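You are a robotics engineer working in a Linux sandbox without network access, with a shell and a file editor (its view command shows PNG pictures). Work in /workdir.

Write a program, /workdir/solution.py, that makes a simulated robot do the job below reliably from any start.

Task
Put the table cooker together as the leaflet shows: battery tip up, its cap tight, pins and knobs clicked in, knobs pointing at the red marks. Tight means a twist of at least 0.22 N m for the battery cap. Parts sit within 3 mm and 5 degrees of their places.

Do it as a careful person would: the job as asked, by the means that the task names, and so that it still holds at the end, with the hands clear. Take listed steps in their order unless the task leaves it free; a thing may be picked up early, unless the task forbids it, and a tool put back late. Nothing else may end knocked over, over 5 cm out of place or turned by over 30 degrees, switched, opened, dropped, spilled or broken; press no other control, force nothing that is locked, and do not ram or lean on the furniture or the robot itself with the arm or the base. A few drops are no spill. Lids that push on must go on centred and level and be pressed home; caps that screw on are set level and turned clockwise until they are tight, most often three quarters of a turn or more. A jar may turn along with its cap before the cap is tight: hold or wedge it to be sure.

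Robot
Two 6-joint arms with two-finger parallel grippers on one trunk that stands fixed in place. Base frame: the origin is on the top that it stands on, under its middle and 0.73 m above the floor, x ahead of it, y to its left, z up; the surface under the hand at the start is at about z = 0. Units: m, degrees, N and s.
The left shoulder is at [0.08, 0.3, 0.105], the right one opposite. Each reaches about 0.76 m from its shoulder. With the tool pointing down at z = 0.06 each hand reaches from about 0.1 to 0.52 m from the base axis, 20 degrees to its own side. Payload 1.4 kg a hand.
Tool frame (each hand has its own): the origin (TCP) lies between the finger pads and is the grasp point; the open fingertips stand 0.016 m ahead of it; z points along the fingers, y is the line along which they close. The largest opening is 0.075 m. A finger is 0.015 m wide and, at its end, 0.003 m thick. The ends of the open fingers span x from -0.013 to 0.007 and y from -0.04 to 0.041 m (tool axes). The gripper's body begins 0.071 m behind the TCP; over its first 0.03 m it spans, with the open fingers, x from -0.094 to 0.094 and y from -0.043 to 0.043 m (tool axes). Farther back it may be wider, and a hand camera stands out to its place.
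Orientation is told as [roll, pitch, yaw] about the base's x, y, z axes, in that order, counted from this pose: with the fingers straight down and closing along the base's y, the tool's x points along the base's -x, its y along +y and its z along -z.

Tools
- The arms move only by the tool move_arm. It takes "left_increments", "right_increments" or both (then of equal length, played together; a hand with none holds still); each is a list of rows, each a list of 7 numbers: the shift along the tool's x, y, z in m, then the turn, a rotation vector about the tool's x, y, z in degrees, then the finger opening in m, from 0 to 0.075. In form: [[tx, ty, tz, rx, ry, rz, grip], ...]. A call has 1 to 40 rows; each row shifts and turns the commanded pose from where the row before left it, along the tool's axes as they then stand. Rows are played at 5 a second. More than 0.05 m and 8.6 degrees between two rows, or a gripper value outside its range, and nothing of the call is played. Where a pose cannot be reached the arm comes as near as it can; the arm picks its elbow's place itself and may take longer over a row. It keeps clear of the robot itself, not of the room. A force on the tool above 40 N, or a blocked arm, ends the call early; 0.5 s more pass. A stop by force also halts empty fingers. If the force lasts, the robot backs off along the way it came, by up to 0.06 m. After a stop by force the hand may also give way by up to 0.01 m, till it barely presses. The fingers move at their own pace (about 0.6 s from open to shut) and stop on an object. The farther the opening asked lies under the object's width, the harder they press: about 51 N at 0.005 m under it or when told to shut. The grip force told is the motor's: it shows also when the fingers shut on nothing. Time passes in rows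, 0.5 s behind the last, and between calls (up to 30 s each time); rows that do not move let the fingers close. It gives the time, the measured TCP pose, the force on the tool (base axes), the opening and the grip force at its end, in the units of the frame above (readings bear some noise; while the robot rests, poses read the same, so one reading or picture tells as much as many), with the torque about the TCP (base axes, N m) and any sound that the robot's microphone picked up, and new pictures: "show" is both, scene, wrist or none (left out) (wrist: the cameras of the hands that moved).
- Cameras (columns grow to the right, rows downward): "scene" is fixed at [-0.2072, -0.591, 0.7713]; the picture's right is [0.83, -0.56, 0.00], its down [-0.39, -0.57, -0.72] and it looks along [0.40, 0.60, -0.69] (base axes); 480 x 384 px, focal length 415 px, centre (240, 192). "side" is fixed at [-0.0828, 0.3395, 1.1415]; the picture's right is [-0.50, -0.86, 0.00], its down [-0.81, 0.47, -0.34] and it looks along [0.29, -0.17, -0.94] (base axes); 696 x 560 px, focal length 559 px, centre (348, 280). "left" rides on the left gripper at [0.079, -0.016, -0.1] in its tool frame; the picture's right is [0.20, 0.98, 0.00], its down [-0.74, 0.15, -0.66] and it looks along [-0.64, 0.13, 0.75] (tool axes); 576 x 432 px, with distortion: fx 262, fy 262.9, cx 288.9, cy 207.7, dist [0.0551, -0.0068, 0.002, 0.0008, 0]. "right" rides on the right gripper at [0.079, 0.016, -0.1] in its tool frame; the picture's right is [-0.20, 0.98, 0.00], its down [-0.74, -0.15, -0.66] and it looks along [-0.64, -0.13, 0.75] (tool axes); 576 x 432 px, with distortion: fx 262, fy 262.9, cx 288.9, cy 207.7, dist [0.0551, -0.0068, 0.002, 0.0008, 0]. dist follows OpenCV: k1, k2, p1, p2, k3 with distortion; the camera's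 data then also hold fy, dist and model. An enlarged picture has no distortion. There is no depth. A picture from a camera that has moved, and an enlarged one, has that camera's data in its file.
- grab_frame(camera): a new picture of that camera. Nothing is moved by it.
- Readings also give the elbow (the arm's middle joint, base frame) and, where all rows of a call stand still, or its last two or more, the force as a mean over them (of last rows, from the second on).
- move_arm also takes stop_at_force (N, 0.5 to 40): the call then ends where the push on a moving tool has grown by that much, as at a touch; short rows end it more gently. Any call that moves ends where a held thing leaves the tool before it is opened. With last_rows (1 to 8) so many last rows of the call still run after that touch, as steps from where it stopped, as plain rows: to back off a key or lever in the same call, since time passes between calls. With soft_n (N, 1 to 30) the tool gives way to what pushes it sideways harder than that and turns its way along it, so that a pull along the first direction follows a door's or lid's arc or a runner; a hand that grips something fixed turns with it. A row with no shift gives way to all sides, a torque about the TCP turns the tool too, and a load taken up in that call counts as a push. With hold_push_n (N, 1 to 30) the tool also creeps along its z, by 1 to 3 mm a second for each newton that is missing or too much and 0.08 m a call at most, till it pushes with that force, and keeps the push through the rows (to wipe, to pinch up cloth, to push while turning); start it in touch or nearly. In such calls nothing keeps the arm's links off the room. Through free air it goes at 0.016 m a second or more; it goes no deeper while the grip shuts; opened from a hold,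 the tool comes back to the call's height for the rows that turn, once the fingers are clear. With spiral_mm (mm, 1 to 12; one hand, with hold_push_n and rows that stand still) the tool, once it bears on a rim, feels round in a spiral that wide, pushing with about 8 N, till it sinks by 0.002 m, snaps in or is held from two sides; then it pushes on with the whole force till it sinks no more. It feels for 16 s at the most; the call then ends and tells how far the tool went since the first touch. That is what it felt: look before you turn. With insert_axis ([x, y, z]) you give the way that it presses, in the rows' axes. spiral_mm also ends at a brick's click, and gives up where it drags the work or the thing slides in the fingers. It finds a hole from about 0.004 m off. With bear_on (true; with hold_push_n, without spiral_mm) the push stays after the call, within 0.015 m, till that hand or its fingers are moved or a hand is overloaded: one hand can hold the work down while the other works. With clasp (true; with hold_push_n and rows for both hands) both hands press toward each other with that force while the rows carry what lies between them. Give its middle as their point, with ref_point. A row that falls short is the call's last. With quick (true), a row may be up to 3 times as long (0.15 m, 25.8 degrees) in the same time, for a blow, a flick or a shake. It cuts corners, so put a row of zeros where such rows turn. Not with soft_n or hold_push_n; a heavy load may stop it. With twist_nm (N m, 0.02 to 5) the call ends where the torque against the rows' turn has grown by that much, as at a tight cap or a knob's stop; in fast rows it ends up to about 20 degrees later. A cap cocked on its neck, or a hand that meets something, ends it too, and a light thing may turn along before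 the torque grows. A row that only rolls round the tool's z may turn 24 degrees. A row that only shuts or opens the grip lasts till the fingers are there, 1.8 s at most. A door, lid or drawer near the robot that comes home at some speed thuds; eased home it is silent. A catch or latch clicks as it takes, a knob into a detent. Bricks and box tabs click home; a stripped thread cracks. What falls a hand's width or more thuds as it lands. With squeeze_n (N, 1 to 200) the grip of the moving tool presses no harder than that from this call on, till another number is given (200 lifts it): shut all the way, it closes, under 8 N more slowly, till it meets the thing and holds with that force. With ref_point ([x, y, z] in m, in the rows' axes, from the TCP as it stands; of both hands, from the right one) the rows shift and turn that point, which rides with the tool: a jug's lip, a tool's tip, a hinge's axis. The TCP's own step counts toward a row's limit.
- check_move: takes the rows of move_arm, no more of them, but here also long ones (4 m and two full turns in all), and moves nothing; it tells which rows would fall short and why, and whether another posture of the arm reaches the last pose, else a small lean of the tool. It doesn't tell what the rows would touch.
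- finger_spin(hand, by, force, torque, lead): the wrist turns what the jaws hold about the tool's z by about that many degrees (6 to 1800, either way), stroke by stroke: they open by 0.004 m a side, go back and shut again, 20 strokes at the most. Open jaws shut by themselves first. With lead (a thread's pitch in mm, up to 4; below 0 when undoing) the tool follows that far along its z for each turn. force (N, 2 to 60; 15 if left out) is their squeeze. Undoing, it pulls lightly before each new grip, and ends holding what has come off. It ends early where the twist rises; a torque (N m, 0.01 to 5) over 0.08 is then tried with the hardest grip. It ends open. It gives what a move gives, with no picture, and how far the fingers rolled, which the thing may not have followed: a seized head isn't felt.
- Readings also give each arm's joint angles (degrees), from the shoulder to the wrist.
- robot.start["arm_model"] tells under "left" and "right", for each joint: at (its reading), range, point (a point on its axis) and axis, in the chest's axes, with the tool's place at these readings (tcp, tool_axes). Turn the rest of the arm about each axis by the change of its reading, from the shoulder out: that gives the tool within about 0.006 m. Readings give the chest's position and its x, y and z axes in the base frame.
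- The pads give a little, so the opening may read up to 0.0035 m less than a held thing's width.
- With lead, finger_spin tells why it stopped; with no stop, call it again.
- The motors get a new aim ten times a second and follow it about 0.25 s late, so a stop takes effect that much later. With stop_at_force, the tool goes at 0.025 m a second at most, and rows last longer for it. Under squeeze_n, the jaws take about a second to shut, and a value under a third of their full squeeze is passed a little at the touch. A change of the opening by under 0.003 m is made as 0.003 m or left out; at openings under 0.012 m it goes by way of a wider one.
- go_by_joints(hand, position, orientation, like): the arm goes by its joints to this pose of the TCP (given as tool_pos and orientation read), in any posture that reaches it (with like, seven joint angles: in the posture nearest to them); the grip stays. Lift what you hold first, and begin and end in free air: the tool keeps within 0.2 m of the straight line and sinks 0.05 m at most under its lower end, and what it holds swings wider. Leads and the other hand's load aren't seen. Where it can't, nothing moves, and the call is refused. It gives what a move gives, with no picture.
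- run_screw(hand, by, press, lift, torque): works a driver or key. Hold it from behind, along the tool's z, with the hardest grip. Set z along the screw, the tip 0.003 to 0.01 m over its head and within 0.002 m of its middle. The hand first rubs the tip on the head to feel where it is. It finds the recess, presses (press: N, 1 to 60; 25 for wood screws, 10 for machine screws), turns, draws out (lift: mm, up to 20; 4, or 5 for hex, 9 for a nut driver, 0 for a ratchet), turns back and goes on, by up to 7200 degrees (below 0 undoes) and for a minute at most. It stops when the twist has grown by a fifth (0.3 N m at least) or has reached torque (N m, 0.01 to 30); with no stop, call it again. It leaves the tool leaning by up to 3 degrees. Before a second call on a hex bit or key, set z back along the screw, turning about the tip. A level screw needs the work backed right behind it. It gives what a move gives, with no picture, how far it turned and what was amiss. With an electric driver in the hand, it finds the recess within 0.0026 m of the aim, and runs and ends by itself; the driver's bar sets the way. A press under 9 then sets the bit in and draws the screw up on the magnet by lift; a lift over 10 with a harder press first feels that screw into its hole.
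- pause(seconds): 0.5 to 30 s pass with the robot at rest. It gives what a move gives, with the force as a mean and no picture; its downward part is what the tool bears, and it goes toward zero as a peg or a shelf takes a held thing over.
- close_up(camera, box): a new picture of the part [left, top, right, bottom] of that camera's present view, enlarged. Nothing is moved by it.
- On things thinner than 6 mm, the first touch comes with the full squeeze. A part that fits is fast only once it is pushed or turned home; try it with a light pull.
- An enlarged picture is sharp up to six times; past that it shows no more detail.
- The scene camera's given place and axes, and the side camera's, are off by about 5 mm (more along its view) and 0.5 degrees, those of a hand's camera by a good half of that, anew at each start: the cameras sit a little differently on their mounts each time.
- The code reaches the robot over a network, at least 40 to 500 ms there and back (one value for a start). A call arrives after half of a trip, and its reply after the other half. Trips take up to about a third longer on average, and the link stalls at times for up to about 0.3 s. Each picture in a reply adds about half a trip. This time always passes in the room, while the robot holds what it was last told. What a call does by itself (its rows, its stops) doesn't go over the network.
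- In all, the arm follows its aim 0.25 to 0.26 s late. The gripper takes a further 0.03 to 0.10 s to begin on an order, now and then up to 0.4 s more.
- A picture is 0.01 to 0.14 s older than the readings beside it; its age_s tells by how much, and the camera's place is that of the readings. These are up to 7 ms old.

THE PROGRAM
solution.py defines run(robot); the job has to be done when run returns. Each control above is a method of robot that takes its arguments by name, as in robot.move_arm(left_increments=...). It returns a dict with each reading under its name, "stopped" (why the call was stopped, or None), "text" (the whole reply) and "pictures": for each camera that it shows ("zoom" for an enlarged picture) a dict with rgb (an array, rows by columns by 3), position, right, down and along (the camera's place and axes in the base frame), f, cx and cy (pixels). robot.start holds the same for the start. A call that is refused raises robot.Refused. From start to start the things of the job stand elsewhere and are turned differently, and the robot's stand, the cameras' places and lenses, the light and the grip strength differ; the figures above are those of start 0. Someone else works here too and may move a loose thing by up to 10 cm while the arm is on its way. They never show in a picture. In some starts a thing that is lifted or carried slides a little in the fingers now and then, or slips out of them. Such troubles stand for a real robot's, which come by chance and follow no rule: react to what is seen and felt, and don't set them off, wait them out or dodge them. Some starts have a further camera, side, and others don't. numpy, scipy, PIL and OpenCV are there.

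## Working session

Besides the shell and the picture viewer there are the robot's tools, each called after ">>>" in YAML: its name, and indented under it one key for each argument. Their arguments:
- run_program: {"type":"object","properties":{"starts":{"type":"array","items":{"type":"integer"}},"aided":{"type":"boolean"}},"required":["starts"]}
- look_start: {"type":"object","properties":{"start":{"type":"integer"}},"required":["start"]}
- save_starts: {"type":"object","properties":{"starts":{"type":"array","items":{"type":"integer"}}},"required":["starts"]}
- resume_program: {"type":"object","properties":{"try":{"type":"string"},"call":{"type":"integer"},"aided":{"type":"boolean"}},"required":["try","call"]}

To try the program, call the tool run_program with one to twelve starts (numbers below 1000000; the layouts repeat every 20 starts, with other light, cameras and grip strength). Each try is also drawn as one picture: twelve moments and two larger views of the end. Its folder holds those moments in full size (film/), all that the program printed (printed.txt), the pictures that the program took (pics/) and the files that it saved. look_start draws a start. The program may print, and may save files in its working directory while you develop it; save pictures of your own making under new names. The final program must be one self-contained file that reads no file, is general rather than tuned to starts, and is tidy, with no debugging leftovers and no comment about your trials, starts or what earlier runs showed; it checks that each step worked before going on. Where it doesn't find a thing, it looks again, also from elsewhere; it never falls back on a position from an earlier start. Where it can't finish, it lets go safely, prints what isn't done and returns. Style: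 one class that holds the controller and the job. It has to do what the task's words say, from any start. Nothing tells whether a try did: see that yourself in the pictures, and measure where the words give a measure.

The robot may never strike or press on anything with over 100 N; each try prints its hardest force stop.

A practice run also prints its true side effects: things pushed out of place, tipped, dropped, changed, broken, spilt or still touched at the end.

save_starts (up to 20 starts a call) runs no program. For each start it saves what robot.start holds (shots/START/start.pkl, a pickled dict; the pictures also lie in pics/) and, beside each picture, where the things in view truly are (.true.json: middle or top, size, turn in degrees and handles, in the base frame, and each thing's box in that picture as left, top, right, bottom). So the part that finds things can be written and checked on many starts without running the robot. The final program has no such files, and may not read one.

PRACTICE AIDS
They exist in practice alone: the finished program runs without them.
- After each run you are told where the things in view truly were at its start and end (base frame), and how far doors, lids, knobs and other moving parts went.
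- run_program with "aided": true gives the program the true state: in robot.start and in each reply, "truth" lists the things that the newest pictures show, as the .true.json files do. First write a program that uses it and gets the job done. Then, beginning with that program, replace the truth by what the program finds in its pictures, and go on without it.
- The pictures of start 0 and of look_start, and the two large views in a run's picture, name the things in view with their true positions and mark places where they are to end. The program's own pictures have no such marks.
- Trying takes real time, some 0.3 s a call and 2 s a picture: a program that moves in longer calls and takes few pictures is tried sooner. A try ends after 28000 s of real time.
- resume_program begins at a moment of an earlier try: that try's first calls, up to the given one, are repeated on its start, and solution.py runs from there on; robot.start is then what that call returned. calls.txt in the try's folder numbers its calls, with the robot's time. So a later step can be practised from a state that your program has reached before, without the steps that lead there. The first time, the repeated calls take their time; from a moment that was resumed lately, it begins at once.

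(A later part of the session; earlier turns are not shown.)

```bash
cd /workdir/dev; cat src/6_class.py
```

```text
# ---------------------------------------------------------------- the room

CELLS = grid((-.14, .86), (-.6, .92), 5 * MM)
POLE = np.vstack([beads((0, 0, 10), (0, 0, 60), 58), beads((-25, 0, 100), (-160, 0, 640), 34)])
BASE_PLATES = [block(box((22, 98), (y - 103, y + 103), (0, 8)), 'dark') for y in (300, -300)]
PARK = np.radians([15, -30, 95, 80, 0, 0])
DETOUR = 2.5
RECOGNISED = .52
JOINT_WEIGHT = np.array([1, 1, 1, .6, .5, .4])


WALLS = [block(box((0, 2e3), (-3e3, 1e3), (0, 2e3))), block(box((-2e3, 1e3), (0, 2e3), (0, 2e3)))]
TABLE_DEPTH, LEAFLET_WIDTH = .8, .42


def leaflet_shape(foot, ys):
    """A leaflet and its stand, from the x of its foot and the y of its sides."""
    return block([(foot / MM + x, y / MM, z) for y in ys for x, z in ((0, 0), (149, 257), (160, 257), (170, 0))])


def find_corner(blue, seen):
    """The corner between the front and the left wall, from where the table's hue ends."""
    steps = [(np.roll(blue, -1, k) - np.roll(blue, 1, k)) * np.roll(seen, -1, k) * np.roll(seen, 1, k) for k in (0, 1)]
    places, found = np.arange(.55, .9, MM), []
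    for R in turn(2, np.arange(-6, 6, .25) * DEG):
        along = np.moveaxis(CELLS @ R[:3, :3], -1, 0)
        lines = [cv2.GaussianBlur(np.histogram(a, places, weights=np.tanh(step / .08))[0], (1, 0), 1, sigmaY=3).ravel()
                 for a, step in zip(along, steps)]
        found.append((np.max(lines, 1), R @ shift(*places[np.argmax(lines, 1)])))
    strengths, corner = max(found, key=lambda f: f[0].sum())
    return corner if strengths.min() > 3 else None


def find_leaflets(paper, corner, cooker):
    """The leaflet behind the cooker, and whatever hides the front wall's foot at the table's far end."""
    cells, width = grid((-.3, -.05), (-1.4, 0), 5 * MM), round(LEAFLET_WIDTH / (5 * MM))
    paper = on_chart(paper, apply(corner, cells.reshape(-1, 3))).reshape(cells.shape[:2]).astype(np.float32)
    kernel = np.zeros((11, width + 12), np.float32)
    kernel[:3, 6:-6], kernel[3:, 6:-6], kernel[3:, :6], kernel[3:, -6:] = -1, 3 / 8, -3 / 8, -3 / 8
    match = cv2.filter2D(paper - .5, -1, kernel, anchor=(6, 3), borderType=cv2.BORDER_CONSTANT)
    behind = abs(cells[..., 1] + LEAFLET_WIDTH / 2 - (inv(corner) @ cooker)[1, 3]) < .15
    row, column = np.unravel_index((match * behind).argmax(), match.shape)
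    foot, side = cells[row, column, :2] - 2.5 * MM
    far = cells[0, np.argmax(np.cumsum(paper[row + 2:, :column + 1].mean(0) - .75)), 1]
    return [leaflet_shape(foot, (side, side + LEAFLET_WIDTH)), leaflet_shape(foot, (-2, far))]


def on_chart(values, points):
    """The values of the cells under the points."""
    index = ((points - CELLS[0, 0])[:, :2] / (5 * MM)).round().astype(int)
    return values[tuple(np.clip(index, 0, np.array(values.shape) - 1).T)]


def without(things, others):
    return [thing for thing in things if not any(thing is other for other in others)]


def read_joints(reply, side):
    R = Rotation.from_euler('xyz', reply[side + '_orientation'], degrees=True).as_matrix()
    return inverse(SHOULDER[side], pose(R, reply[side + '_tool_pos']) @ DOWN)[0]


def interpolate(start, end, stride, angle):
    """Postures from start to end, so close that hand and wrist move by stride and turn by angle."""
    *_, wrist, tool = links(np.eye(4), np.linspace(start, end, 9))
    steps = offset(tool[:-1], tool[1:])
    count = 8 * max(norm(steps[:, :3], axis=1).max() / stride, norm(steps[:, 3:], axis=1).max() / angle,
                    norm(np.diff(wrist[:, :3, 3], axis=0), axis=1).max() / stride)
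    return np.linspace(start, end, int(count) + 2)


class CookerJob:
    """The controller of both arms and the job that it does."""

    def __init__(self, robot):
        self.robot, self.reply = robot, robot.start
        self.random = np.random.default_rng(1)
        self.arms = [self.new_arm(side) for side in SHOULDER]
        self.left, self.right = self.arms
        self.cooker = Record(name='cooker', kind='cooker', T=None, done=True)
        self.rack = Record(name='rack', kind='rack', T=None, done=True)
        self.parts = [Record(name=kind, kind=kind, seat=shift(x * MM, y * MM, z * MM) @ turn(2, angle * DEG),
                             T=None, merit=0, done=False) for kind, x, y, z, angle in STEPS]
        self.wide_views, self.examined, self.snapped = [], [], False
        self.room = Record(T=shift(.6, .54), solids=WALLS + [leaflet_shape(-.21, (-2, 0))], screens=[])
        self.chart, self.clutter, self.headroom, self.daring = np.zeros(CELLS.shape), None, .115, 0

    def new_arm(self, side):
        reading, picture = read_joints(self.reply, side), self.reply['pictures'][side]
        mount = inv(forward(SHOULDER[side], reading)) @ told_pose(picture)
        return Record(side=side, home=reading, reading=reading, aim=reading, zero=np.zeros(6), sag=np.zeros(6), grip=OPEN,
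                      told_root=SHOULDER[side], root=SHOULDER[side], told_mount=mount, mount=mount,
                      lens=make_view(picture, mount), wood=None,
                      park=PARK * [1 if side == 'left' else -1, 1, 1, 1, 1, 1],
                      part=None, hold=None, anchor=None, grasp=None, barred=[], cooker_sights=[], finger_sights=[])

    # ------------------------------------------------------------ readings and pictures

    def call(self, control, **arguments):
        reply = getattr(self.robot, control)(**arguments)
        if 'left_tool_pos' in reply:
            self.reply = reply
            for arm in self.arms:
                arm.reading = read_joints(reply, arm.side)
        self.snapped |= any(sound in str(reply.get('heard')) for sound in ('snap', 'click'))
        return reply

    def joints(self, arm):
        return arm.reading + arm.zero

    def tool(self, arm):
        return forward(arm.root, self.joints(arm))

    def opening(self, arm):
        return self.reply[arm.side + '_opening']

    def other(self, arm):
        return self.right if arm is self.left else self.left

    def picture(self, arm, points=None):
        """A view from the hand's camera, enlarged round the points if there are any."""
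        if points is None:
            picture = self.call('grab_frame', camera=arm.side)['pictures'][arm.side]
        else:
            size = arm.lens.size
            pixels = np.clip(project(arm.lens, apply(inv(self.tool(arm) @ arm.mount), points)), 0, size)
            half = size * np.clip((np.ptp(pixels, axis=0) / size).max() / 2, 1 / 12, .5)
            middle = np.clip((pixels.min(0) + pixels.max(0)) / 2, half, size - half)
            frame = np.r_[middle - half, middle + half].round().astype(int).tolist()
            picture = self.call('close_up', camera=arm.side, box=frame)['pictures']['zoom']
        arm.reading = inverse(arm.told_root, told_pose(picture) @ inv(arm.told_mount))[0]
        view = make_view(picture, self.tool(arm) @ arm.mount, arm.wood)
        view.arm, view.reading = arm, arm.reading
        return view

    # ------------------------------------------------------------ what is in the way

    def things(self, skip=()):
        """All that is known to stand on the table or to sit on the cooker."""
        placed = [thing for thing in (self.cooker, self.rack, *self.parts) if thing.T is not None]
        return without(placed, [*skip, *(arm.part for arm in self.arms)])

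    def scenery(self, arm, skip=()):
        """Solids and poses of the things, the hand and what it holds."""
        tool = self.tool(arm)
        found = [(SHAPES[thing.kind], thing.T) for thing in self.things(skip)]
        found.append((finger_shapes(self.opening(arm)) + [PALM], tool))
        if arm.part and without([arm.part], skip):
            found.append((SHAPES[arm.part.kind], tool @ arm.hold))
        return found

    def arm_balls(self, arm, q=None):
        frames = links(arm.root, self.joints(arm) if q is None else q)
        return np.concatenate([place_balls(T, balls) for T, balls in zip(frames, LINK_BALLS)], -2)

    def robot_balls(self, arm):
        """The pole and the other arm."""
        other = self.other(arm)
        fingers = place_balls(self.tool(other), np.array([[-.015, 0, -.02, .06]]))
        return np.vstack([POLE, np.vstack([self.arm_balls(other), fingers]) + [0, 0, 0, .02]])

    def gaps(self, arm, q, opening, load=None, skip=()):
        """For postures and each ball of links, fingers, hand and load: its gap to anything, and its height."""
        frames = links(arm.root, q)
        hand = hand_balls(opening) if load is None else np.vstack([hand_balls(opening), load])
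        groups = [place_balls(T, balls) for T, balls in zip(frames, LINK_BALLS[:-1] + [hand])]
        balls = np.concatenate(groups[:0:-1], 1)
        flat = balls.reshape(-1, 4)
        gap = np.minimum(self.room_at(flat[:, :3], skip) - flat[:, 3], ball_gap(flat, self.robot_balls(arm)))
        gap, fingers = gap.reshape(len(q), -1), 2 * len(FINGER_BALLS)
        outer = np.concatenate([groups[4][:, :fingers:9], groups[4][:, fingers:]], 1)
        inner = np.concatenate([groups[0], groups[1], groups[2][:, :-2]], 1)
        own = norm(outer[:, :, None, :3] - inner[:, None, :, :3], axis=3) - outer[..., 3:] - inner[:, None, :, 3]
        gap[:, -1] = np.minimum(gap[:, -1], own.min((1, 2)))
        for barred in arm.barred:
            gap[:, -1] = np.minimum(gap[:, -1], .15 * (norm((q - barred) * JOINT_WEIGHT, axis=1) - .2))
        return gap, (balls[..., 2] - balls[..., 3])[:, :-len(LINK_BALLS[1])]

    def clearance(self, arm, q, opening, load=None, skip=()):
        """For each posture, the least gap to anything and the least height over the table."""
        return [values.min(1) for values in self.gaps(arm, q, opening, load, skip)]

    def room_at(self, points, skip=()):
        """How far points are from the room and from all that stands on the table."""
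        gap = np.minimum(distance(self.room.solids, apply(inv(self.room.T), points)), distance(BASE_PLATES, points))
        for thing in self.things(skip):
            span = corners(SHAPES[thing.kind], thing.T)
            away = box_distance(span.min(0), span.max(0), points)
            near = away < np.minimum(gap, .08)
            if near.any():
                away[near] = distance(SHAPES[thing.kind], apply(inv(thing.T), points[near]))
            gap = np.minimum(gap, away)
        if self.clutter is not None:
            gap = np.minimum(gap, np.hypot(on_chart(self.clutter, points), np.maximum(points[:, 2] - .07, 0)))
        return gap

    def load(self, arm):
        return place_balls(arm.hold, SKINS[arm.part.kind]) if arm.part else None

    # ------------------------------------------------------------ moving

    def rows(self, arm, aims):
        """The increments that take the commanded pose through joint postures."""
        poses = forward(arm.told_root, np.vstack([arm.aim, aims]))
        steps = offset(poses[:-1], poses[1:])
        return np.c_[steps[:, :3], steps[:, 3:] / DEG, np.full(len(steps), arm.grip)].tolist()

    def play(self, arm, aims, **options):
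        """Command a row of joint postures; tells whether they all ran."""
        aims = np.clip(aims, JOINT_MIN, JOINT_MAX)
        for first in range(0, len(aims), 40):
            batch = aims[first:first + 40]
            reply = self.call('move_arm', **{arm.side + '_increments': self.rows(arm, batch)}, **options)
            fell_short = 'out of reach' in reply['text'] and abs(arm.reading - batch[-1]).max() > 5 * DEG
            arm.aim = arm.reading if reply['stopped'] or fell_short else batch[-1]
            if reply['stopped'] or fell_short:
                return False
        return True

    def in_reach(self, arm, aims):
        """Ask whether the arm would follow postures; the first that it would not is barred from now on."""
        aims = np.array(aims)[np.unique(np.linspace(0, len(aims) - 1, 40).round().astype(int))]
        text = self.call('check_move', **{arm.side + '_increments': self.rows(arm, aims)})['text']
        short = re.search(r'short: row (\d+)', text)
        if short:
            arm.barred.append(aims[int(short[1]) - 1] + arm.zero)
        return not short

    def realign(self, arm):
        """Give the commanded pose anew as a whole, since increments let it drift."""
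        T = forward(arm.told_root, arm.aim)
        angles = Rotation.from_matrix((T @ inv(DOWN))[:3, :3]).as_euler('xyz', degrees=True)
        with suppress(self.robot.Refused):
            self.call('go_by_joints', hand=arm.side, position=T[:3, 3].tolist(), orientation=angles.tolist(),
                      like=self.reply[arm.side + '_joint angles'])

    def move(self, arm, aims, **options):
        if not self.play(arm, aims, **options):
            raise RuntimeError(f'the {arm.side} arm was held up: {self.reply["stopped"] or "out of reach"}')

    def paced(self, arm, postures):
        """Aims along straight joint paths through true postures, slowing at each."""
        aims = [arm.aim]
        for q in postures:
            end = q - arm.zero + arm.sag
            count = int(1.3 * len(interpolate(aims[-1], end, .04, 7.5 * DEG))) + 1
            pace = np.minimum(np.minimum(np.arange(count) + 1, count - np.arange(count)), max(count / 5, 1))
            aims += list(aims[-1] + (end - aims[-1]) * (np.cumsum(pace) / pace.sum())[:, None])
        return aims[1:]

    def route(self, arm, goal):
        """Postures on a free way to the goal: the shortest through a lazily checked road map."""
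        start, opening, load = self.joints(arm), max(self.opening(arm), arm.grip), self.load(arm)
        ends = np.array([start, goal])
        end_gaps, end_heights = self.clearance(arm, ends, opening, load)
        end_points = forward(arm.root, ends)[:, :3, 3]

        def free(q):
            gap, height = self.clearance(arm, q, opening, load)
            away = norm((forward(arm.root, q)[:, None, :3, 3] - end_points)[..., :2], axis=2)
            return ((gap > np.minimum((end_gaps - 2 * MM - .2 * abs(end_gaps) + .2 * away).min(1), .018))
                    & (height > np.minimum((end_heights - 2 * MM + .6 * away).min(1), self.headroom)))

        nodes, checked = ends, {}
        for scatter in (0, .2, .35, .6, .9, .9):
            if scatter:
                mix = self.random.choice([0, 1, .3, .5, .7], (70, 1))
                fresh = start + mix * (goal - start) + scatter * self.random.normal(size=(70, 6))
                fresh[:, 1:4] += (PARK - fresh)[:, 1:4] * self.random.uniform(0, scatter, (70, 1))
                fresh = np.clip(fresh, JOINT_MIN + 3 * DEG, JOINT_MAX - 3 * DEG)
                nodes = np.vstack([nodes, fresh[self.well_posed(arm, fresh) & free(fresh)]])
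            lengths = norm((nodes[:, None] - nodes) * JOINT_WEIGHT, axis=2) + .15
            for _ in range(120):
                for edge in [edge for edge, ok in checked.items() if not ok]:
                    lengths[edge] = lengths[edge[::-1]] = 0
                before, path = dijkstra(lengths, indices=1, return_predecessors=True)[1], [0]
                if before[0] < 0:
                    break
                while path[-1] != 1:
                    path.append(before[path[-1]])
                for edge in zip(path, path[1:]):
                    if edge not in checked:
                        q = interpolate(*nodes[list(edge)], .012, 6 * DEG)
                        checked[edge] = self.well_posed(arm, q).all() and free(q[::4]).all() and free(q).all()
                    if not checked[edge]:
                        break
                else:
                    return nodes[path[1:]]
        raise RuntimeError(f'no free way for the {arm.side} arm')

    def lead(self, arm, force, torque=0.):
        """How far the joints must be led for the hand's load to push straight down and twist clockwise."""
        tool = self.tool(arm)
        lever = (tool @ arm.hold - tool)[:3, 3] if arm.part else np.zeros(3)
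        wrench = np.r_[-force * Z, np.cross(lever, -force * Z) - torque * Z]
        return wrench @ jacobian(arm.root, self.joints(arm)) / STIFFNESS

    def follow(self, arm, tools, slack, force=0., **options):
        """Go through tool poses, each joint led by a multiple of its dead band that slack gives for the postures."""
        q, room = self.postures(arm, tools)
        if room.min() < -3 * DEG:
            raise RuntimeError(f'the {arm.side} arm does not reach that far')
        aims = q - arm.zero + arm.sag + slack(q) * dead_band(q[-1]) + self.lead(arm, force)
        self.move(arm, np.vstack([interpolate(arm.aim, aims[0], .03, 7 * DEG)[1:-1], aims]), **options)

    def sweep(self, arm, tools, force=0., **options):
        """Go smoothly through tool poses, with each joint led ahead of its friction."""
        def ahead(q):
            pace = np.gradient(q, axis=0)
            return np.tanh(4 * pace / (abs(pace).max(0) + .02 * DEG))
        self.follow(arm, tools, ahead, force, **options)

    def ease(self, arm, target, speed=.02, rows=11, force=0.):
        """Go straight to a tool pose with a slight shake that frees the joints and dies away over so many rows."""
        start = forward(arm.root, arm.aim + arm.zero - arm.sag)
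        way = offset(start, target)
        count = int(max(norm(way[:3]) / (.2 * speed), norm(way[3:]) / (2 * DEG))) + 1
        tools = nudge(start, way * np.minimum(np.arange(1, count + rows + 2) / count, 1)[:, None])
        sizes = np.r_[np.full(count, 2.5), np.linspace(2.5, 1.1, rows), 0]
        shake = (sizes * np.resize([0, 1, 0, -1], len(sizes))[::-1])[:, None] * [1.3, 1, -1, 1, 1, 1]
        self.follow(arm, tools, lambda q: shake, force, quick=True)

    def settle(self, arm, target, tolerance, tries=3):
        """Bring the tool, or the part in it, to rest within a tolerance, learning how the joints sag."""
        goal, point = inverse(arm.root, target)[0], arm.hold if arm.part else np.eye(4)
        for _ in range(tries):
            self.ease(arm, target, speed=.04)
            error = offset(self.tool(arm) @ point, target @ point)
            miss = ((target - self.tool(arm)) @ point)[:3, 3]
            arm.sag = np.clip(arm.sag + .6 * (goal - self.joints(arm)), -DEG, DEG)
            if max(norm(miss * [1, 1, .4]), .04 * norm(error[3:])) < tolerance:
                break
        return error

    def set_grip(self, arm, opening):
        arm.grip = opening
        self.move(arm, [arm.aim])

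    def well_posed(self, arm, q):
        """Which postures the arm will really take when it is told their tool poses."""
        again, room = inverse(arm.root, forward(arm.root, q))
        return (room > -4 * DEG) & (abs(again - q).max(-1) < 1e-4)

    def travel(self, arm, goal, rest=2, beyond=()):
        """Go to a posture with the other arm out of the way, if the tool poses beyond it are in reach as well."""
        self.park(self.other(arm))
        self.realign(arm)
        self.make_way(arm, goal, rest, [inverse(arm.root, T)[0] - arm.zero for T in beyond])

    def make_way(self, arm, goal, rest=0, beyond=()):
        for _ in range(4):
            aims = self.paced(arm, self.route(arm, goal))
            if self.in_reach(arm, [*aims, *beyond]):
                return self.move(arm, aims + aims[-1:] * rest)
            if norm((arm.barred[-1] - goal) * JOINT_WEIGHT) < .25:
                break
        raise RuntimeError(f'the {arm.side} arm cannot get there')

    def parked(self, arm):
        return abs(self.joints(arm) - arm.park).max() < 6 * DEG

    def park(self, arm):
        if not self.parked(arm):
            self.make_way(arm, arm.park)

    def postures(self, arm, tools):
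        """True joint angles for tool poses, and the room left at the joint limits."""
        q, room = inverse(arm.root, tools)
        return q, np.minimum(room + 3 * DEG, np.minimum(q - arm.zero - JOINT_MIN, JOINT_MAX - q + arm.zero).min(-1))
```

```bash
cd /workdir/dev; cat src/9a_plan.py; cat exper.py; cat dev_run.py
```

```text
    # ------------------------------------------------------------ planning

    def site(self, part, T, role, grasps=None):
        """A place where a part is picked up ('source'), put down ('stage') or put in ('seat')."""
        low = apply(T, SKINS[part.kind][:, :3])[:, 2].min()
        rise = FITS[part.kind][0] * MM + .025 if role == 'seat' or low > 2 * MM else .04
        poses, grasps = symmetries(part.kind, T), grasps or GRASPS[part.kind]
        if role == 'stage' and len(poses) > 4:
            poses = poses[::2]
        tools = poses @ np.array([grasp.T for grasp in grasps])[:, None]
        costs, usable = np.full((2, *tools.shape[:2]), np.inf), tools[..., 2, 2] < -.4
        for arm, cost in zip(self.arms, costs):
            U = tools[usable]
            room = self.postures(arm, np.array([U, shift(z=rise) @ U, raised(U, rise)]))[1].min(0)
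            sight = (U @ arm.mount)[:, :3, 3] - apply(T, middle_of(part.kind))
            steepness = np.arcsin(sight[:, 2] / norm(sight, axis=1))
            cost[usable] = (np.where(room < 2.5 * DEG, np.inf, np.maximum(1.6 - room / (10 * DEG), 0) ** 2)
                            + np.maximum(2 - steepness / (22 * DEG), 0) ** 2 * (2 if role == 'seat' else .5)
                            + 4 * (1 + U[:, 2, 2]) ** 2)
        costs += np.array([grasp.cost for grasp in grasps])[:, None] / 2
        return Record(part=part, T=T, role=role, rise=rise, poses=poses, grasps=grasps, tools=tools, costs=costs,
                      checked=np.zeros(costs.shape, bool))

    def check_site(self, site, a, g):
        """Add the cost of near misses to the best unchecked ways for one arm and grasp; tells if any was due."""
        costs, checked = site.costs[a, g], site.checked[a, g]
        if checked[costs.argmin()] or costs.min() == np.inf:
            return False
        due = [k for k in np.argsort(costs) if not checked[k] and costs[k] < np.inf][:6]
        tools = raised(site.tools[g, due][:, None], np.array([0, .3, .65, 1]) * site.rise)
        opening = site.grasps[g].opening if site.role == 'source' else site.grasps[g].release
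        costs[due] += self.crowding(self.arms[a], tools, opening, site.part)
        checked[due] = True
        return True

    def crowding(self, arm, tools, opening, part):
        """For rows of tool poses, a cost for how near hand and arm come to anything but the part."""
        other, fingers = self.other(arm), 2 * len(FINGER_BALLS)
        reading, other.reading = other.reading, other.park - other.zero
        gap, height = self.gaps(arm, inverse(arm.root, tools.reshape(-1, 4, 4))[0], opening, skip=[part])
        other.reading = reading
        tips, rest, low, high = [values.reshape(len(tools), -1).min(1) for values in (
            gap[:, :fingers], gap[:, fingers:], height[:, :fingers], height[:, fingers:])]
        rest = np.minimum(rest, high)
        cost = (np.maximum(1 - tips / .008, 0) ** 2 * 2 + np.maximum(1 - rest / .025, 0) ** 2 * 3
                + np.maximum(.5 - low / MM, 0) ** 2)
        return np.where(np.minimum.reduce([tips, rest - 2 * MM, low + 1.5 * MM]) > -self.daring, cost, np.inf)

    def stages(self, part, grasps=None):
        """Free places to put a part down on its way."""
        if part.kind == 'pot rest':
            guard = any(other.kind == 'wind guard' and other.done for other in self.parts)
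            slots = [self.cooker.T @ other.seat for other in without(self.parts, [part]) if other.kind == part.kind]
            return [self.site(part, T, 'seat', grasps) for T in [*(self.rack.T @ RACK_SLOTS), *slots * guard]
                    if all(norm((T - thing.T)[:3, 3]) > .015 for thing in self.things())]
        spots, radius = grid((.06, .56), (-.38, .7), .02, 5 * MM).reshape(-1, 3), max(LOOKS[part.kind][1] / 2, .02)
        room = np.minimum(self.room_at(spots, [part]), ball_gap(np.c_[spots, 0 * spots[:, 0]], POLE)) - radius
        poses = [T for T in lying_poses(part.kind) if part.kind not in PINS or abs(T[2, 2]) < .1]
        poses = poses[::5] if part.kind in KNOBS else poses[::2] if part.kind == 'wind guard' else poses
        places = [shift(x, y) @ poses[self.random.integers(len(poses))]
                  for x, y, _ in self.random.choice(spots[room > .018], 300)]
        if part.kind in PINS:
            places += [self.cooker.T @ shift(x * MM, y * MM, TOP * MM) @ T for x, y in LEDGES for T in poses]
        return [self.site(part, T, 'stage', grasps) for T in places]

    def best_move(self, source, target, limit=np.inf):
        """The cheapest arm and grasp for a move between two sites, checked as far as needed."""
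        while True:
            costs = source.costs.min(2) + target.costs.min(2)
            a, g = np.unravel_index(costs.argmin(), costs.shape)
            if costs[a, g] >= limit:
                return None
            if not (self.check_site(source, a, g) or self.check_site(target, a, g)):
                take, put = [site.poses[site.costs[a, g].argmin()] for site in (source, target)]
                return Record(cost=costs[a, g], arm=self.arms[a], grasp=source.grasps[g], source=source,
                              target=target, take=take, put=put, final=False)

    def relay(self, source, stages, seat=None, limit=np.inf):
        """A good move to one of the stages, counting the move from there on to the seat if one is given."""
        ends = [source, seat] if seat else [source]
        for site in ends:
            for a, g in np.ndindex(site.costs.shape[:2]):
                while self.check_site(site, a, g):
                    pass
        hopes = [sum((end.costs.min(2) + stage.costs.min(2)).min() for end in ends) for stage in stages]
        best = None
        for k in np.argsort(hopes):
            if hopes[k] + len(ends) >= limit:
                break
            onward = self.best_move(stages[k], seat, limit) if seat else Record(cost=0)
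            move = onward and self.best_move(source, stages[k], limit - onward.cost)
            if move:
                best, limit = move, move.cost + onward.cost
        return best

    def plan(self, part):
        """The next move toward a part's seat; only if there is no other, one that may graze something."""
        for self.daring in np.array([0, 2.5, 5]) * MM:
            move = self.next_move(part)
            if move:
                return move
        raise RuntimeError(f'the hands cannot get at the {part.name}')

    def next_move(self, part):
        """A move of a part, or of its twin that is hardest to reach: to its seat, or to where that is easier."""
        place = self.cooker.T @ part.seat
        twins = [twin for twin in self.parts if twin.kind == part.kind and not twin.done and twin.T is not None]
        twins.sort(key=lambda twin: (norm((twin.T - place)[:2, 3]) > .025, -norm((twin.T - self.left.root)[:2, 3])))
        source = next(filter(self.can_use, (self.site(twin, twin.T, 'source') for twin in twins)), None)
        if source is None:
            return self.clear_way(twins[0])
        seat = self.site(source.part, place, 'seat')
        direct = self.best_move(source, seat)
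        if direct:
            direct.final = True
            if direct.cost < DETOUR + 2:
                return direct
        stages = self.stages(source.part)
        return (self.relay(source, stages, seat, direct.cost - DETOUR if direct else np.inf) or direct
                or self.can_use(seat) and self.relay(source, stages))

    def can_use(self, site):
        return self.best_move(site, site) is not None

    def clear_way(self, part):
        """A move that takes away a loose part which keeps the hand from another one."""
        loose = [other for other in without(self.things(), [part, self.cooker, self.rack]) if not other.done]
        for other in sorted(loose, key=lambda other: norm((other.T - part.T)[:2, 3]))[:4]:
            T, other.T = other.T, None
            helps, other.T = self.can_use(self.site(part, part.T, 'source')), T
            stages = [stage for stage in self.stages(other) if norm((stage.T - part.T)[:2, 3]) > .18] if helps else []
            move = stages and self.relay(self.site(other, T, 'source'), stages)
            if move:
                return move
        return None

    def plan_held(self, arm, to_seat):
        """A move for the part in the hand as it really sits there: to its seat, or else to any free place."""
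        part, grasps = arm.part, [Record(**{**vars(arm.grasp), 'T': inv(arm.hold)})]
        costs = np.array([[[0 if holder is arm else np.inf]] for holder in self.arms])
        hand = Record(part=part, grasps=grasps, poses=[None], costs=costs, checked=costs >= 0)
        move = to_seat and self.best_move(hand, self.site(part, self.cooker.T @ part.seat, 'seat', grasps))
        if move:
            move.final = True
        move = move or self.relay(hand, self.stages(part, grasps))
        if not move:
            raise RuntimeError(f'there is no place to put the {part.name} down')
        return move

from debug import *
def txt(r): return [l for l in r['text'].split('\n') if not l.startswith(('left_','right_','chest','clock','head'))]
def trials(j,plan):
    normal=j.insert
    def insert(arm,seat):
        kind=arm.part.kind;engage=FITS[kind][0]*MM;seen=j.sight_seat(arm,seat,kind);j.lower(arm,seen,engage+.018,speed=.05,rows=3);lo=type(j).__mro__[2].lower
        for n,(mode,dx,dy) in enumerate(plan):
            j.settle(arm,shift(z=engage+6*MM)@seen@inv(arm.hold),1.5*MM,1)
            if n%3==0 or mode!='tap': j.sight_load(arm);seen=j.sight_seat(arm,seat,kind)
            place=shift(dx*MM,dy*MM)@seen;at=lambda:((j.tool(arm)@arm.hold-seen)[:3,3]*1e3).round(1)
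            j.settle(arm,shift(z=engage+3*MM)@place@inv(arm.hold),.6*MM,2);a=at()
            h=lo(j,arm,place,engage-2*MM,speed=.012,rows=7);b=at();h=lo(j,arm,place,h-2*MM,speed=.015,rows=7,force=3);c=at();d=''
            t,cl,n0=time.time(),j.reply['clock'],j.n
            if h>engage-1.5*MM and mode=='own': j.feel_round(arm,place,h);d=f'{at()} calls {j.n-n0}'
            if h>engage-1.5*MM and mode=='builtin':
                ax=(forward(arm.told_root,arm.aim)[:3,:3].T@-Z).tolist();r=j.call('move_arm',**{arm.side+'_increments':[[0]*7]*2},hold_push_n=5,spiral_mm=5,insert_axis=ax)
                d=f'{at()} F {r[arm.side+"_contact_force"]} {txt(r)}';j.call('pause',seconds=1);d+=f' then F {j.reply[arm.side+"_contact_force"]}'
                arm.aim=arm.reading;j.ease(arm,shift(z=.025)@j.tool(arm),rows=3);d+=f' up {at()}';j.realign(arm)
            j.log('TRIAL',mode,dx,dy,a,b,c,d,f'real {time.time()-t:.0f} sim {j.reply["clock"]-cl:.0f}' if d else '')
        j.insert=normal;normal(arm,seat)
    j.insert=insert
TAPS=[('tap',x,y) for x,y in((0,0),(1,0),(-1,0),(0,1),(0,-1),(2,0),(-2,0),(0,2),(0,-2))]
SEEK=[(m,x,y) for x,y in((2.5,1),(-1,3),(-2.5,-2)) for m in('own','builtin')]
def collar(j): trials(j,TAPS+SEEK)
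def battery(j): trials(j,TAPS[:1]+TAPS[5:]+SEEK[:4])
def loose_cap(j):
    def insert(arm,seat):
        if arm.part.kind!='cap': return normal(arm,seat)
        seen=j.sight_seat(arm,seat,'cap');j.lower(arm,seen,.03,speed=.05,rows=3);j.settle(arm,shift(z=.018)@seen@inv(arm.hold),1.5*MM,2)
        j.sight_load(arm);j.seen=seen=j.sight_seat(arm,seat,'cap');j.settle(arm,shift(z=.014)@seen@inv(arm.hold),.6*MM);j.feed(arm,seen,.009,True)
    normal=j.insert;j.insert=insert
def state(j,arm,tag):
    r=j.reply;e=offset(j.seen,j.tool(arm)@arm.hold)*UN
    j.log('CAP',tag,e,'T',r[arm.side+'_torque'],'F',r[arm.side+'_contact_force'],'lag',(arm.aim-arm.reading)/DEG,'open',r[arm.side+'_opening'])
def look(j,arm,tag):
    s=j.sight_seat(arm,j.cooker.T@j.parts[14].seat,'cap');v=j.zoom(arm,'cap',s,.015);f=j.match(v,'cap',[s@shift(z=.005)],.01,j.scenery(arm)[-2:-1] if arm.part else j.scenery(arm)[-1:],spread((2,2,5),3));j.log('CAPLOOK',tag,offset(s,f.T)*UN,f.score,P(s))
def spin(j):
    loose_cap(j)
    def tighten(arm):
        j.relax(arm);state(j,arm,'start');j.log('ARC',len(j.turning_arc(arm)[0]),j.turning_arc(arm)[1],arm.reading/DEG)
        for by in (60,120,360,360,60):
            r=j.call('finger_spin',hand=arm.side,by=by,force=15,torque=.3,lead=2);state(j,arm,by);j.log(arm.reading/DEG);arm.grip=j.opening(arm);look(j,arm,by)
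        arm.aim,arm.part=arm.reading,None
    j.tighten=tighten
def strokes(j):
    loose_cap(j)
    def tighten(arm):
        j.relax(arm);state(j,arm,'start');total=0
        for stroke in range(9):
            arc,now=j.turning_arc(arm);j.log('ARC',len(arc),now)
            if stroke:
                j.let_go(arm);arm.part=j.parts[14];first=max(len(arc)-25,0);j.sweep(arm,arc[first:now+1][::-1]);j.settle(arm,arc[first],MM,2);j.set_grip(arm,0);now=first
            for k in range(now,len(arc)-2,2):
                j.sweep(arm,shift(z=(j.tool(arm)-arc[k])[2,3])@arc[k:k+3],3);total+=10;state(j,arm,total)
                if abs((arm.aim-arm.reading)[5])>4*DEG: break
            else: look(j,arm,total);continue
            break
        for t in (0,.3,.5,.5,.7,.9,1.2,1.5,2,2.5):
            j.bear(arm,3,t);j.call('pause',seconds=1);state(j,arm,f'twist {t}')
            if 'crack' in str(j.reply.get('heard')): break
        j.let_go(arm);look(j,arm,'end')
    j.tighten=tighten
from debug import *
import glob,json
class Quit(Exception): pass
class D(Debug):
    FITS=False
    TRACE=('fit_part','pick','put','sight_part','sight_seat','insert','feed','feel_round','press','tighten','check_seat','set_down','search','recover','advance','touch_up')
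    def solve_calibration(s,seen):
        r=super().solve_calibration(seen);s.log('CAL',P(s.cooker.T),'rms',np.sqrt((r*r).mean()).round(2),'max',abs(r).max().round(1))
    def match(s,view,kind,*a,**k):
        f=super().match(view,kind,*a,**k)
        if s.clutter is not None: s.log(f'match {kind} v{view.n} merit {f.merit:.2f} score {f.score:.2f}')
        return f
    def traced(s,name,f):
        return super().traced(name,f) if name not in('pick','put') else (lambda m:super(D,s).traced(name,lambda:f(m))())
    def plan(s,part,*a):
        t=time.process_time();m=super().plan(part,*a)
        s.log('PLAN',m.source.part.name,s.daring or '', f"{m.arm.side} final={m.final} c{m.cost:.1f} t{np.arccos(-m.grasp.T[2,2])/DEG*np.sign(-m.grasp.T[2,0]):.0f} {P(m.take)} -> {P(m.put)}",f'cpu {time.process_time()-t:.0f}');return m
    def realign(s,arm):
        q=arm.reading;super().realign(arm);d=abs(arm.reading-q).max()/DEG
        if d>1.5: s.log('REALIGN',(arm.reading-q)/DEG)
    def settle(s,arm,target,*a):
        n=s.n;e=super().settle(arm,target,*a);s.log(f'settle x{s.n-n}',e*UN,'sag',arm.sag/DEG);return e
    def ease(s,arm,target,**k):
        super().ease(arm,target,**k)
        if sys._getframe(1).f_code.co_name=='settle': q=inverse(arm.root,target)[0];s.log('EASE',arm.side,q/DEG,(s.joints(arm)-q)/DEG,arm.sag/DEG,dead_band(q)/DEG,bool(arm.part))
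    def lower(s,arm,place,h,**k):
        r=super().lower(arm,place,h,**k);s.log(f'lower {h*1e3:.1f} -> {r*1e3:.1f}',offset(place,s.tool(arm)@arm.hold)*UN,'F',s.reply[arm.side+'_contact_force']);return r
    def sight_load(s,arm):
        h=arm.hold;r=super().sight_load(arm);G=inv(arm.grasp.T)
        s.log('load change',offset(h,arm.hold)*UN,'vs plan (tool)',(arm.hold-G)[:3,3]*1e3,'opening',round(s.opening(arm)*1e3,1));return r
    def set_grip(s,arm,o):
        super().set_grip(arm,o);s.log('grip',round(o*1e3,1),round(s.opening(arm)*1e3,1),s.reply[arm.side+'_gripper_force'])
    def bear(s,arm,*a):
        super().bear(arm,*a);s.log('bear',a,'F',s.reply[arm.side+'_contact_force'],'T',s.reply[arm.side+'_torque'],'at',(s.tool(arm)@arm.hold)[:3,3]*1e3,'lead',(arm.aim-arm.reading)/DEG)
    def call(s,control,**k):
        if time.time()-s.t0>s.limit: raise Quit('real time limit')
        r=CookerJob.call(s,control,**k);s.n+=1
        if r.get('stopped'): s.log('STOPPED',r['stopped'])
        extra={a:b for a,b in r.items() if not a.startswith(('left_','right_','chest','pictures','text','truth','clock','stopped','left j','right j','taken','stops so','head pan')) and 'times;' not in a}
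        if extra and control!='check_move': s.log('EXTRA',extra)
        if control=='check_move' and ('short' in r['text'] or not hasattr(s,'cm')): s.cm=1;s.log('CHECKMOVE',list(r)[:6],r['text'][:330].replace('\n',' '))
        if control in('finger_spin',): s.log('SPIN',repr([l for l in r['text'].split('\n') if not l.startswith(('left_','right_','chest'))]),P(s.tool(next(a for a in s.arms if a.side==k['hand']))),s.reply[k['hand']+'_opening'],s.reply[k['hand']+'_torque'],s.reply[k['hand']+'_contact_force'])
        return r
def run(robot):
    cfg=json.load(open('/workdir/dev/cfg.json'));start=int(os.getcwd().split('start')[1].split('_')[0]);cfg={**cfg,**cfg.get(str(start),{})};D.limit=cfg.get('limit',1e9)
    if cfg.get('from'):
        j=load(glob.glob(f'/workdir/runs/{cfg["from"][0]}*start{start}')[0]+f'/ck_{cfg["from"][1]}.pkl',D,robot);j.reply=dict(j.reply,**robot.start)
    else: j=D(robot)
    try:
        if not cfg.get('from'): j.prepare();j.survey();j.checkpoint('survey')
        for p in j.things(): j.log('FOUND',short(p))
        for e in cfg.get('exp',[]):
            import exper;getattr(exper,e)(j)
        for i in cfg.get('only',range(19)):
            if not j.parts[i].done: j.fit_part(j.parts[i]);j.checkpoint(f'{i:02d}')
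    except Exception: j.log(traceback.format_exc());print(traceback.format_exc()[-200:])
    print('done:',[i for i,p in enumerate(j.parts) if p.done]);j.flush()
```

```bash
cd /workdir/dev; cat src/3_shapes.py | sed -n 95,265p
```

```text
def unturned(kind, T, like):
    """The pose T of a round part, turned about its own axis as little as may be from another pose."""
    return T if kind in TURN_STEP else pose((swing(like[:3, 2], T[:3, 2]) @ like)[:3, :3], T[:3, 3])


def apart(kind, A, B, length, angle):
    """Whether two poses of a part differ by more than a length or an angle."""
    middle = pose(p=middle_of(kind))
    error = offset(A @ middle, unturned(kind, B, A) @ middle)
    return norm(error[:3]) > length or norm(error[3:]) > angle


def overlap(first, second):
    """Whether two things cannot both be where they are said to be."""
    depths = [distance(SHAPES[a.kind], apply(inv(a.T) @ b.T, middle_of(b.kind)[None]))[0]
              for a, b in ((first, second), (second, first))]
    return min(depths) < -MM or first.kind == second.kind and norm((first.T - second.T)[:3, 3]) < .02


def lying_poses(kind):
    """The ways in which a loose part lies on the table."""
    if kind in PINS:
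        heading, slope = np.array(list(product(range(0, 360, 20), (0, 22, -22)))).T * DEG
        return (shift(z=5.5 * MM + abs(slope) * .012) @ turn(2, heading) @ turn(1, np.pi / 2 + slope)
                @ pose(p=-middle_of(kind)))
    return turn(2, np.arange(0, 360 if kind in KNOBS else 90 if kind == 'wind guard' else 1, 15) * DEG)


def look_alikes(kind, T):
    """A pose, and the one end for end if the part looks much the same that way."""
    middle = pose(p=middle_of(kind))
    if kind in KNOBS or kind in PINS and T[2, 2] < .7:
        return [T, T @ middle @ turn(2 if kind in KNOBS else 0, np.pi) @ inv(middle)]
    return [T]


def middle_of(kind):
    return np.mean(bounds(SHAPES[kind]), 0)


def laid_down(kind, T):
    """A measured pose, set right by the table or the cooker's top if the part lies on it."""
    low = apply(T, SKINS[kind][:, :3])[:, 2].min()
    level = 0 if low < 8 * MM else TOP * MM
    if low > level + 8 * MM or abs(low - level) > 3 * MM and level or kind not in PINS and T[2, 2] < np.cos(5 * DEG):
        return T
    if kind not in PINS:
        return upright(T, level)
    middle, heading, slope = apply(T, middle_of(kind)), np.arctan2(T[1, 2], T[0, 2]), -np.arcsin(T[2, 2])
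    if abs(slope) < 8 * DEG:
        middle[2], slope = level + 5.5 * MM, 0
    return pose(p=middle) @ turn(2, heading) @ turn(1, np.pi / 2 + slope) @ pose(p=-middle_of(kind))


# The main colour and the width of each kind of loose part.
LOOKS = {kind: (SHAPES[kind][1 if kind in PINS else 0].colour, np.ptp(bounds(SHAPES[kind]), axis=0)[0])
         for kind, *_ in STEPS if kind != 'pot rest'}

# For each kind: how far above its seat it starts to engage (mm), and the push that sets it home (N).
FITS = {'drip pan': (15, 0), 'copper pin': (9, 33), 'white pin': (9, 33), 'burner head': (26, 0),
        'flame ring': (4, 0), 'crown': (10, 0), 'ring cover': (5, 0), 'crown cover': (6, 0), 'wind guard': (17, 0),
        'pot rest': (15.5, 0), 'battery': (51, 0), 'cap': (9, 0), 'collar': (5, 0),
        'black knob': (13.5, 33), 'red knob': (13.5, 33)}

# For each round kind: the height of the finger tips on it, and its width there (mm).
ROUND_GRIPS = {'burner head': (5, 56), 'flame ring': (2.5, 57.6), 'crown': (14.5, 26), 'ring cover': (6.3, 59),
               'crown cover': (7, 29), 'battery': (51, 33), 'cap': (5, 46), 'collar': (1.3, 44),
               'black knob': (2.5, 32), 'red knob': (2.5, 32)}


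def pinch(frame, tilt, width, cost=0., lead=1., gap=9):
    """A grasp that closes along a frame's y with the finger tips at its origin, tilted camera side down."""
    corner = lead * 3.5 * np.clip(tilt / 30, -1, 1)
    rise = bool(lead) * (6.3 - abs(corner)) * np.sin(abs(tilt) * DEG)
    T = frame @ shift(z=rise * MM) @ DOWN @ turn(1, -tilt * DEG) @ shift((.7 - corner) * MM, 0, -16 * MM)
    return Record(T=T, width=width * MM, opening=min((width + 2 * gap) * MM, OPEN), cost=cost,
                  release=max(width + 7, 12.1) * MM)


def grasps_of(kind):
    """The ways to hold a part, as tool poses in its frame."""
    tilts, flips = (0, 10, -10, 20, -20, 30, -30, 38, 44, 50), turn(2, np.array([0, np.pi]))
    if kind in ROUND_GRIPS:
        tips, width = ROUND_GRIPS[kind]
        return [pinch(R @ shift(z=tips * MM), tilt, width, (tilt / 25) ** 2) for tilt in tilts
                for R in turn(2, np.arange(0, 360 if kind in KNOBS else 1, 15) * DEG)]
    if kind == 'drip pan':
        flare = shift(0, 74 * MM, 10.8 * MM) @ turn(0, -27 * DEG)
        return [pinch(flare @ R, tilt, 2.5, (tilt / 20) ** 2, gap=7) for tilt in (0, 12, -12) for R in flips]
    if kind == 'wind guard':
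        return [pinch(turn(2, a * DEG) @ shift(0, 68.4 * MM, 15.5 * MM) @ R, tilt, 4.3, (tilt / 25) ** 2, gap=3.9)
                for tilt in tilts for a in (25, 45, 65) for R in flips]
    if kind == 'pot rest':
        return [pinch(shift(2 * MM, 0, 32 * MM) @ R, tilt, 6, (tilt / 40) ** 2, gap=7)
                for tilt in range(-40, 51, 10) for R in flips]
    across = [pinch(shift(np.sign(tilt) * (depth - 6.3 * abs(np.cos(tilt * DEG))) * MM, 0,
                          (19 - 4.5 * np.cos(tilt * DEG)) * MM), tilt, 11, cost, lead=0, gap=gap)
              for depth, gap, cost, sizes in ((4.3, 5, 0, (35, 40, 45, 50, 60, 70, 80, 90, 100, 110, 120, 135)),
                                              (2.5, 3.5, 6, (55, 70, 90, 110)))
              for size in sizes for tilt in (size, -size)]
    length = 2 * middle_of(kind)[2] / MM
    ends = shift(z=length / 2 * MM) @ turn(0, np.pi / 2) @ flips
    return across + [pinch(T @ shift(x * MM, 0, -3.5 * MM), 0, length, 2, gap=6) for x in (-2.5, 2.5) for T in ends]


GRASPS = {kind: grasps_of(kind) for kind in FITS}

# A finger's section at three heights: z, back x, front x, inner face (back, front), thickness.
FINGER = np.array([(16, -7, 5.6, 0, 0, 2.54), (-10.85, -28.3, 6, .4, -.3, 7.1),
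                   (-55.5, -72.2, 5.7, 3.9, 2.5, 25.9)])
PALM = block(box((-95, 8), (-45, 45), (-100, -62)))


def finger_shapes(opening):
    """The two fingers in the tool frame."""
    levels = np.array([[(front, b, z), (front, thick, z), (back, a, z), (back, thick * (1 if z > 0 else .8), z)]
                       for z, back, front, a, b, thick in FINGER]) + Y * opening / 2 / MM
    solids = [block(np.vstack(levels[k:k + 2]) * [1, sign, 1], creases=False) for sign in (1, -1) for k in (0, 1)]
    for s in solids:
        heights = s.edges[:, :2, 2]
        keep_edges(s, (np.ptp(heights, axis=1) > MM) | (heights[:, 0] > 0))
    return solids


def beads(start, end, radius):
    """A row of balls (x, y, z, radius), given in mm."""
    count = int(norm(np.subtract(end, start)) / max(.8 * radius, 3)) + 2
    return np.c_[np.linspace(start, end, count), np.full(count, radius)] * MM


def finger_balls():
    rows = []
    for z in (14.8, 12, 9, 5.5, 2, -2, -7, -13, -20, -28, -37, -47, -57):
        _, back, front, _, inner, outer = [np.interp(-z, -FINGER[:, 0], column) for column in FINGER.T]
        r = (outer - inner) / 2
        rows.append(beads((back + r, inner + r, z), (front - r, inner + r, z), r))
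    return np.vstack(rows)


FINGER_BALLS = finger_balls()
LINK_BALLS = [beads((0, 0, -70), (15, 0, 5), 48),
              beads((70, 0, 0), (264, 0, 0), 44),
              np.vstack([beads((0, 0, 0), (40, 0, 50), 42), beads((70, 0, 42), (252, 0, 0), 38)]),
              np.vstack([beads((0, 0, 50), (0, 0, 0), 38), beads((40, 0, 0), (78, 0, 0), 38)]),
              np.vstack([beads((-44, 0, -170), (-44, 0, -115), 36), beads((-10, 0, -150), (75, 0, -125), 16),
                         beads((86, -14, -108), (86, 14, -108), 22)]
                        + [beads((-80, y, -82), (-8, y, -82), 23) for y in (-27, 0, 27)])]


def hand_balls(opening):
    finger = FINGER_BALLS + [0, opening / 2, 0, 0]
    return np.vstack([finger, finger * [1, -1, 1, 1], LINK_BALLS[-1]])


def skin(solids, step=5 * MM):
    """Balls of no size along the edges of a shape."""
    points = np.vstack([outline(solids, eye, step)[0] for eye in (Z + .01 * X, .01 * X - Z)])
    points = points[np.unique((points / step).round(), axis=0, return_index=True)[1]]
    return np.c_[points, np.zeros(len(points))]


SKINS = {kind: skin(solids) for kind, solids in SHAPES.items()}


def place_balls(T, balls):
    centres = apply(T, balls[:, :3])
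    return np.concatenate([centres, np.broadcast_to(balls[:, 3:], centres.shape[:-1] + (1,))], -1)
```

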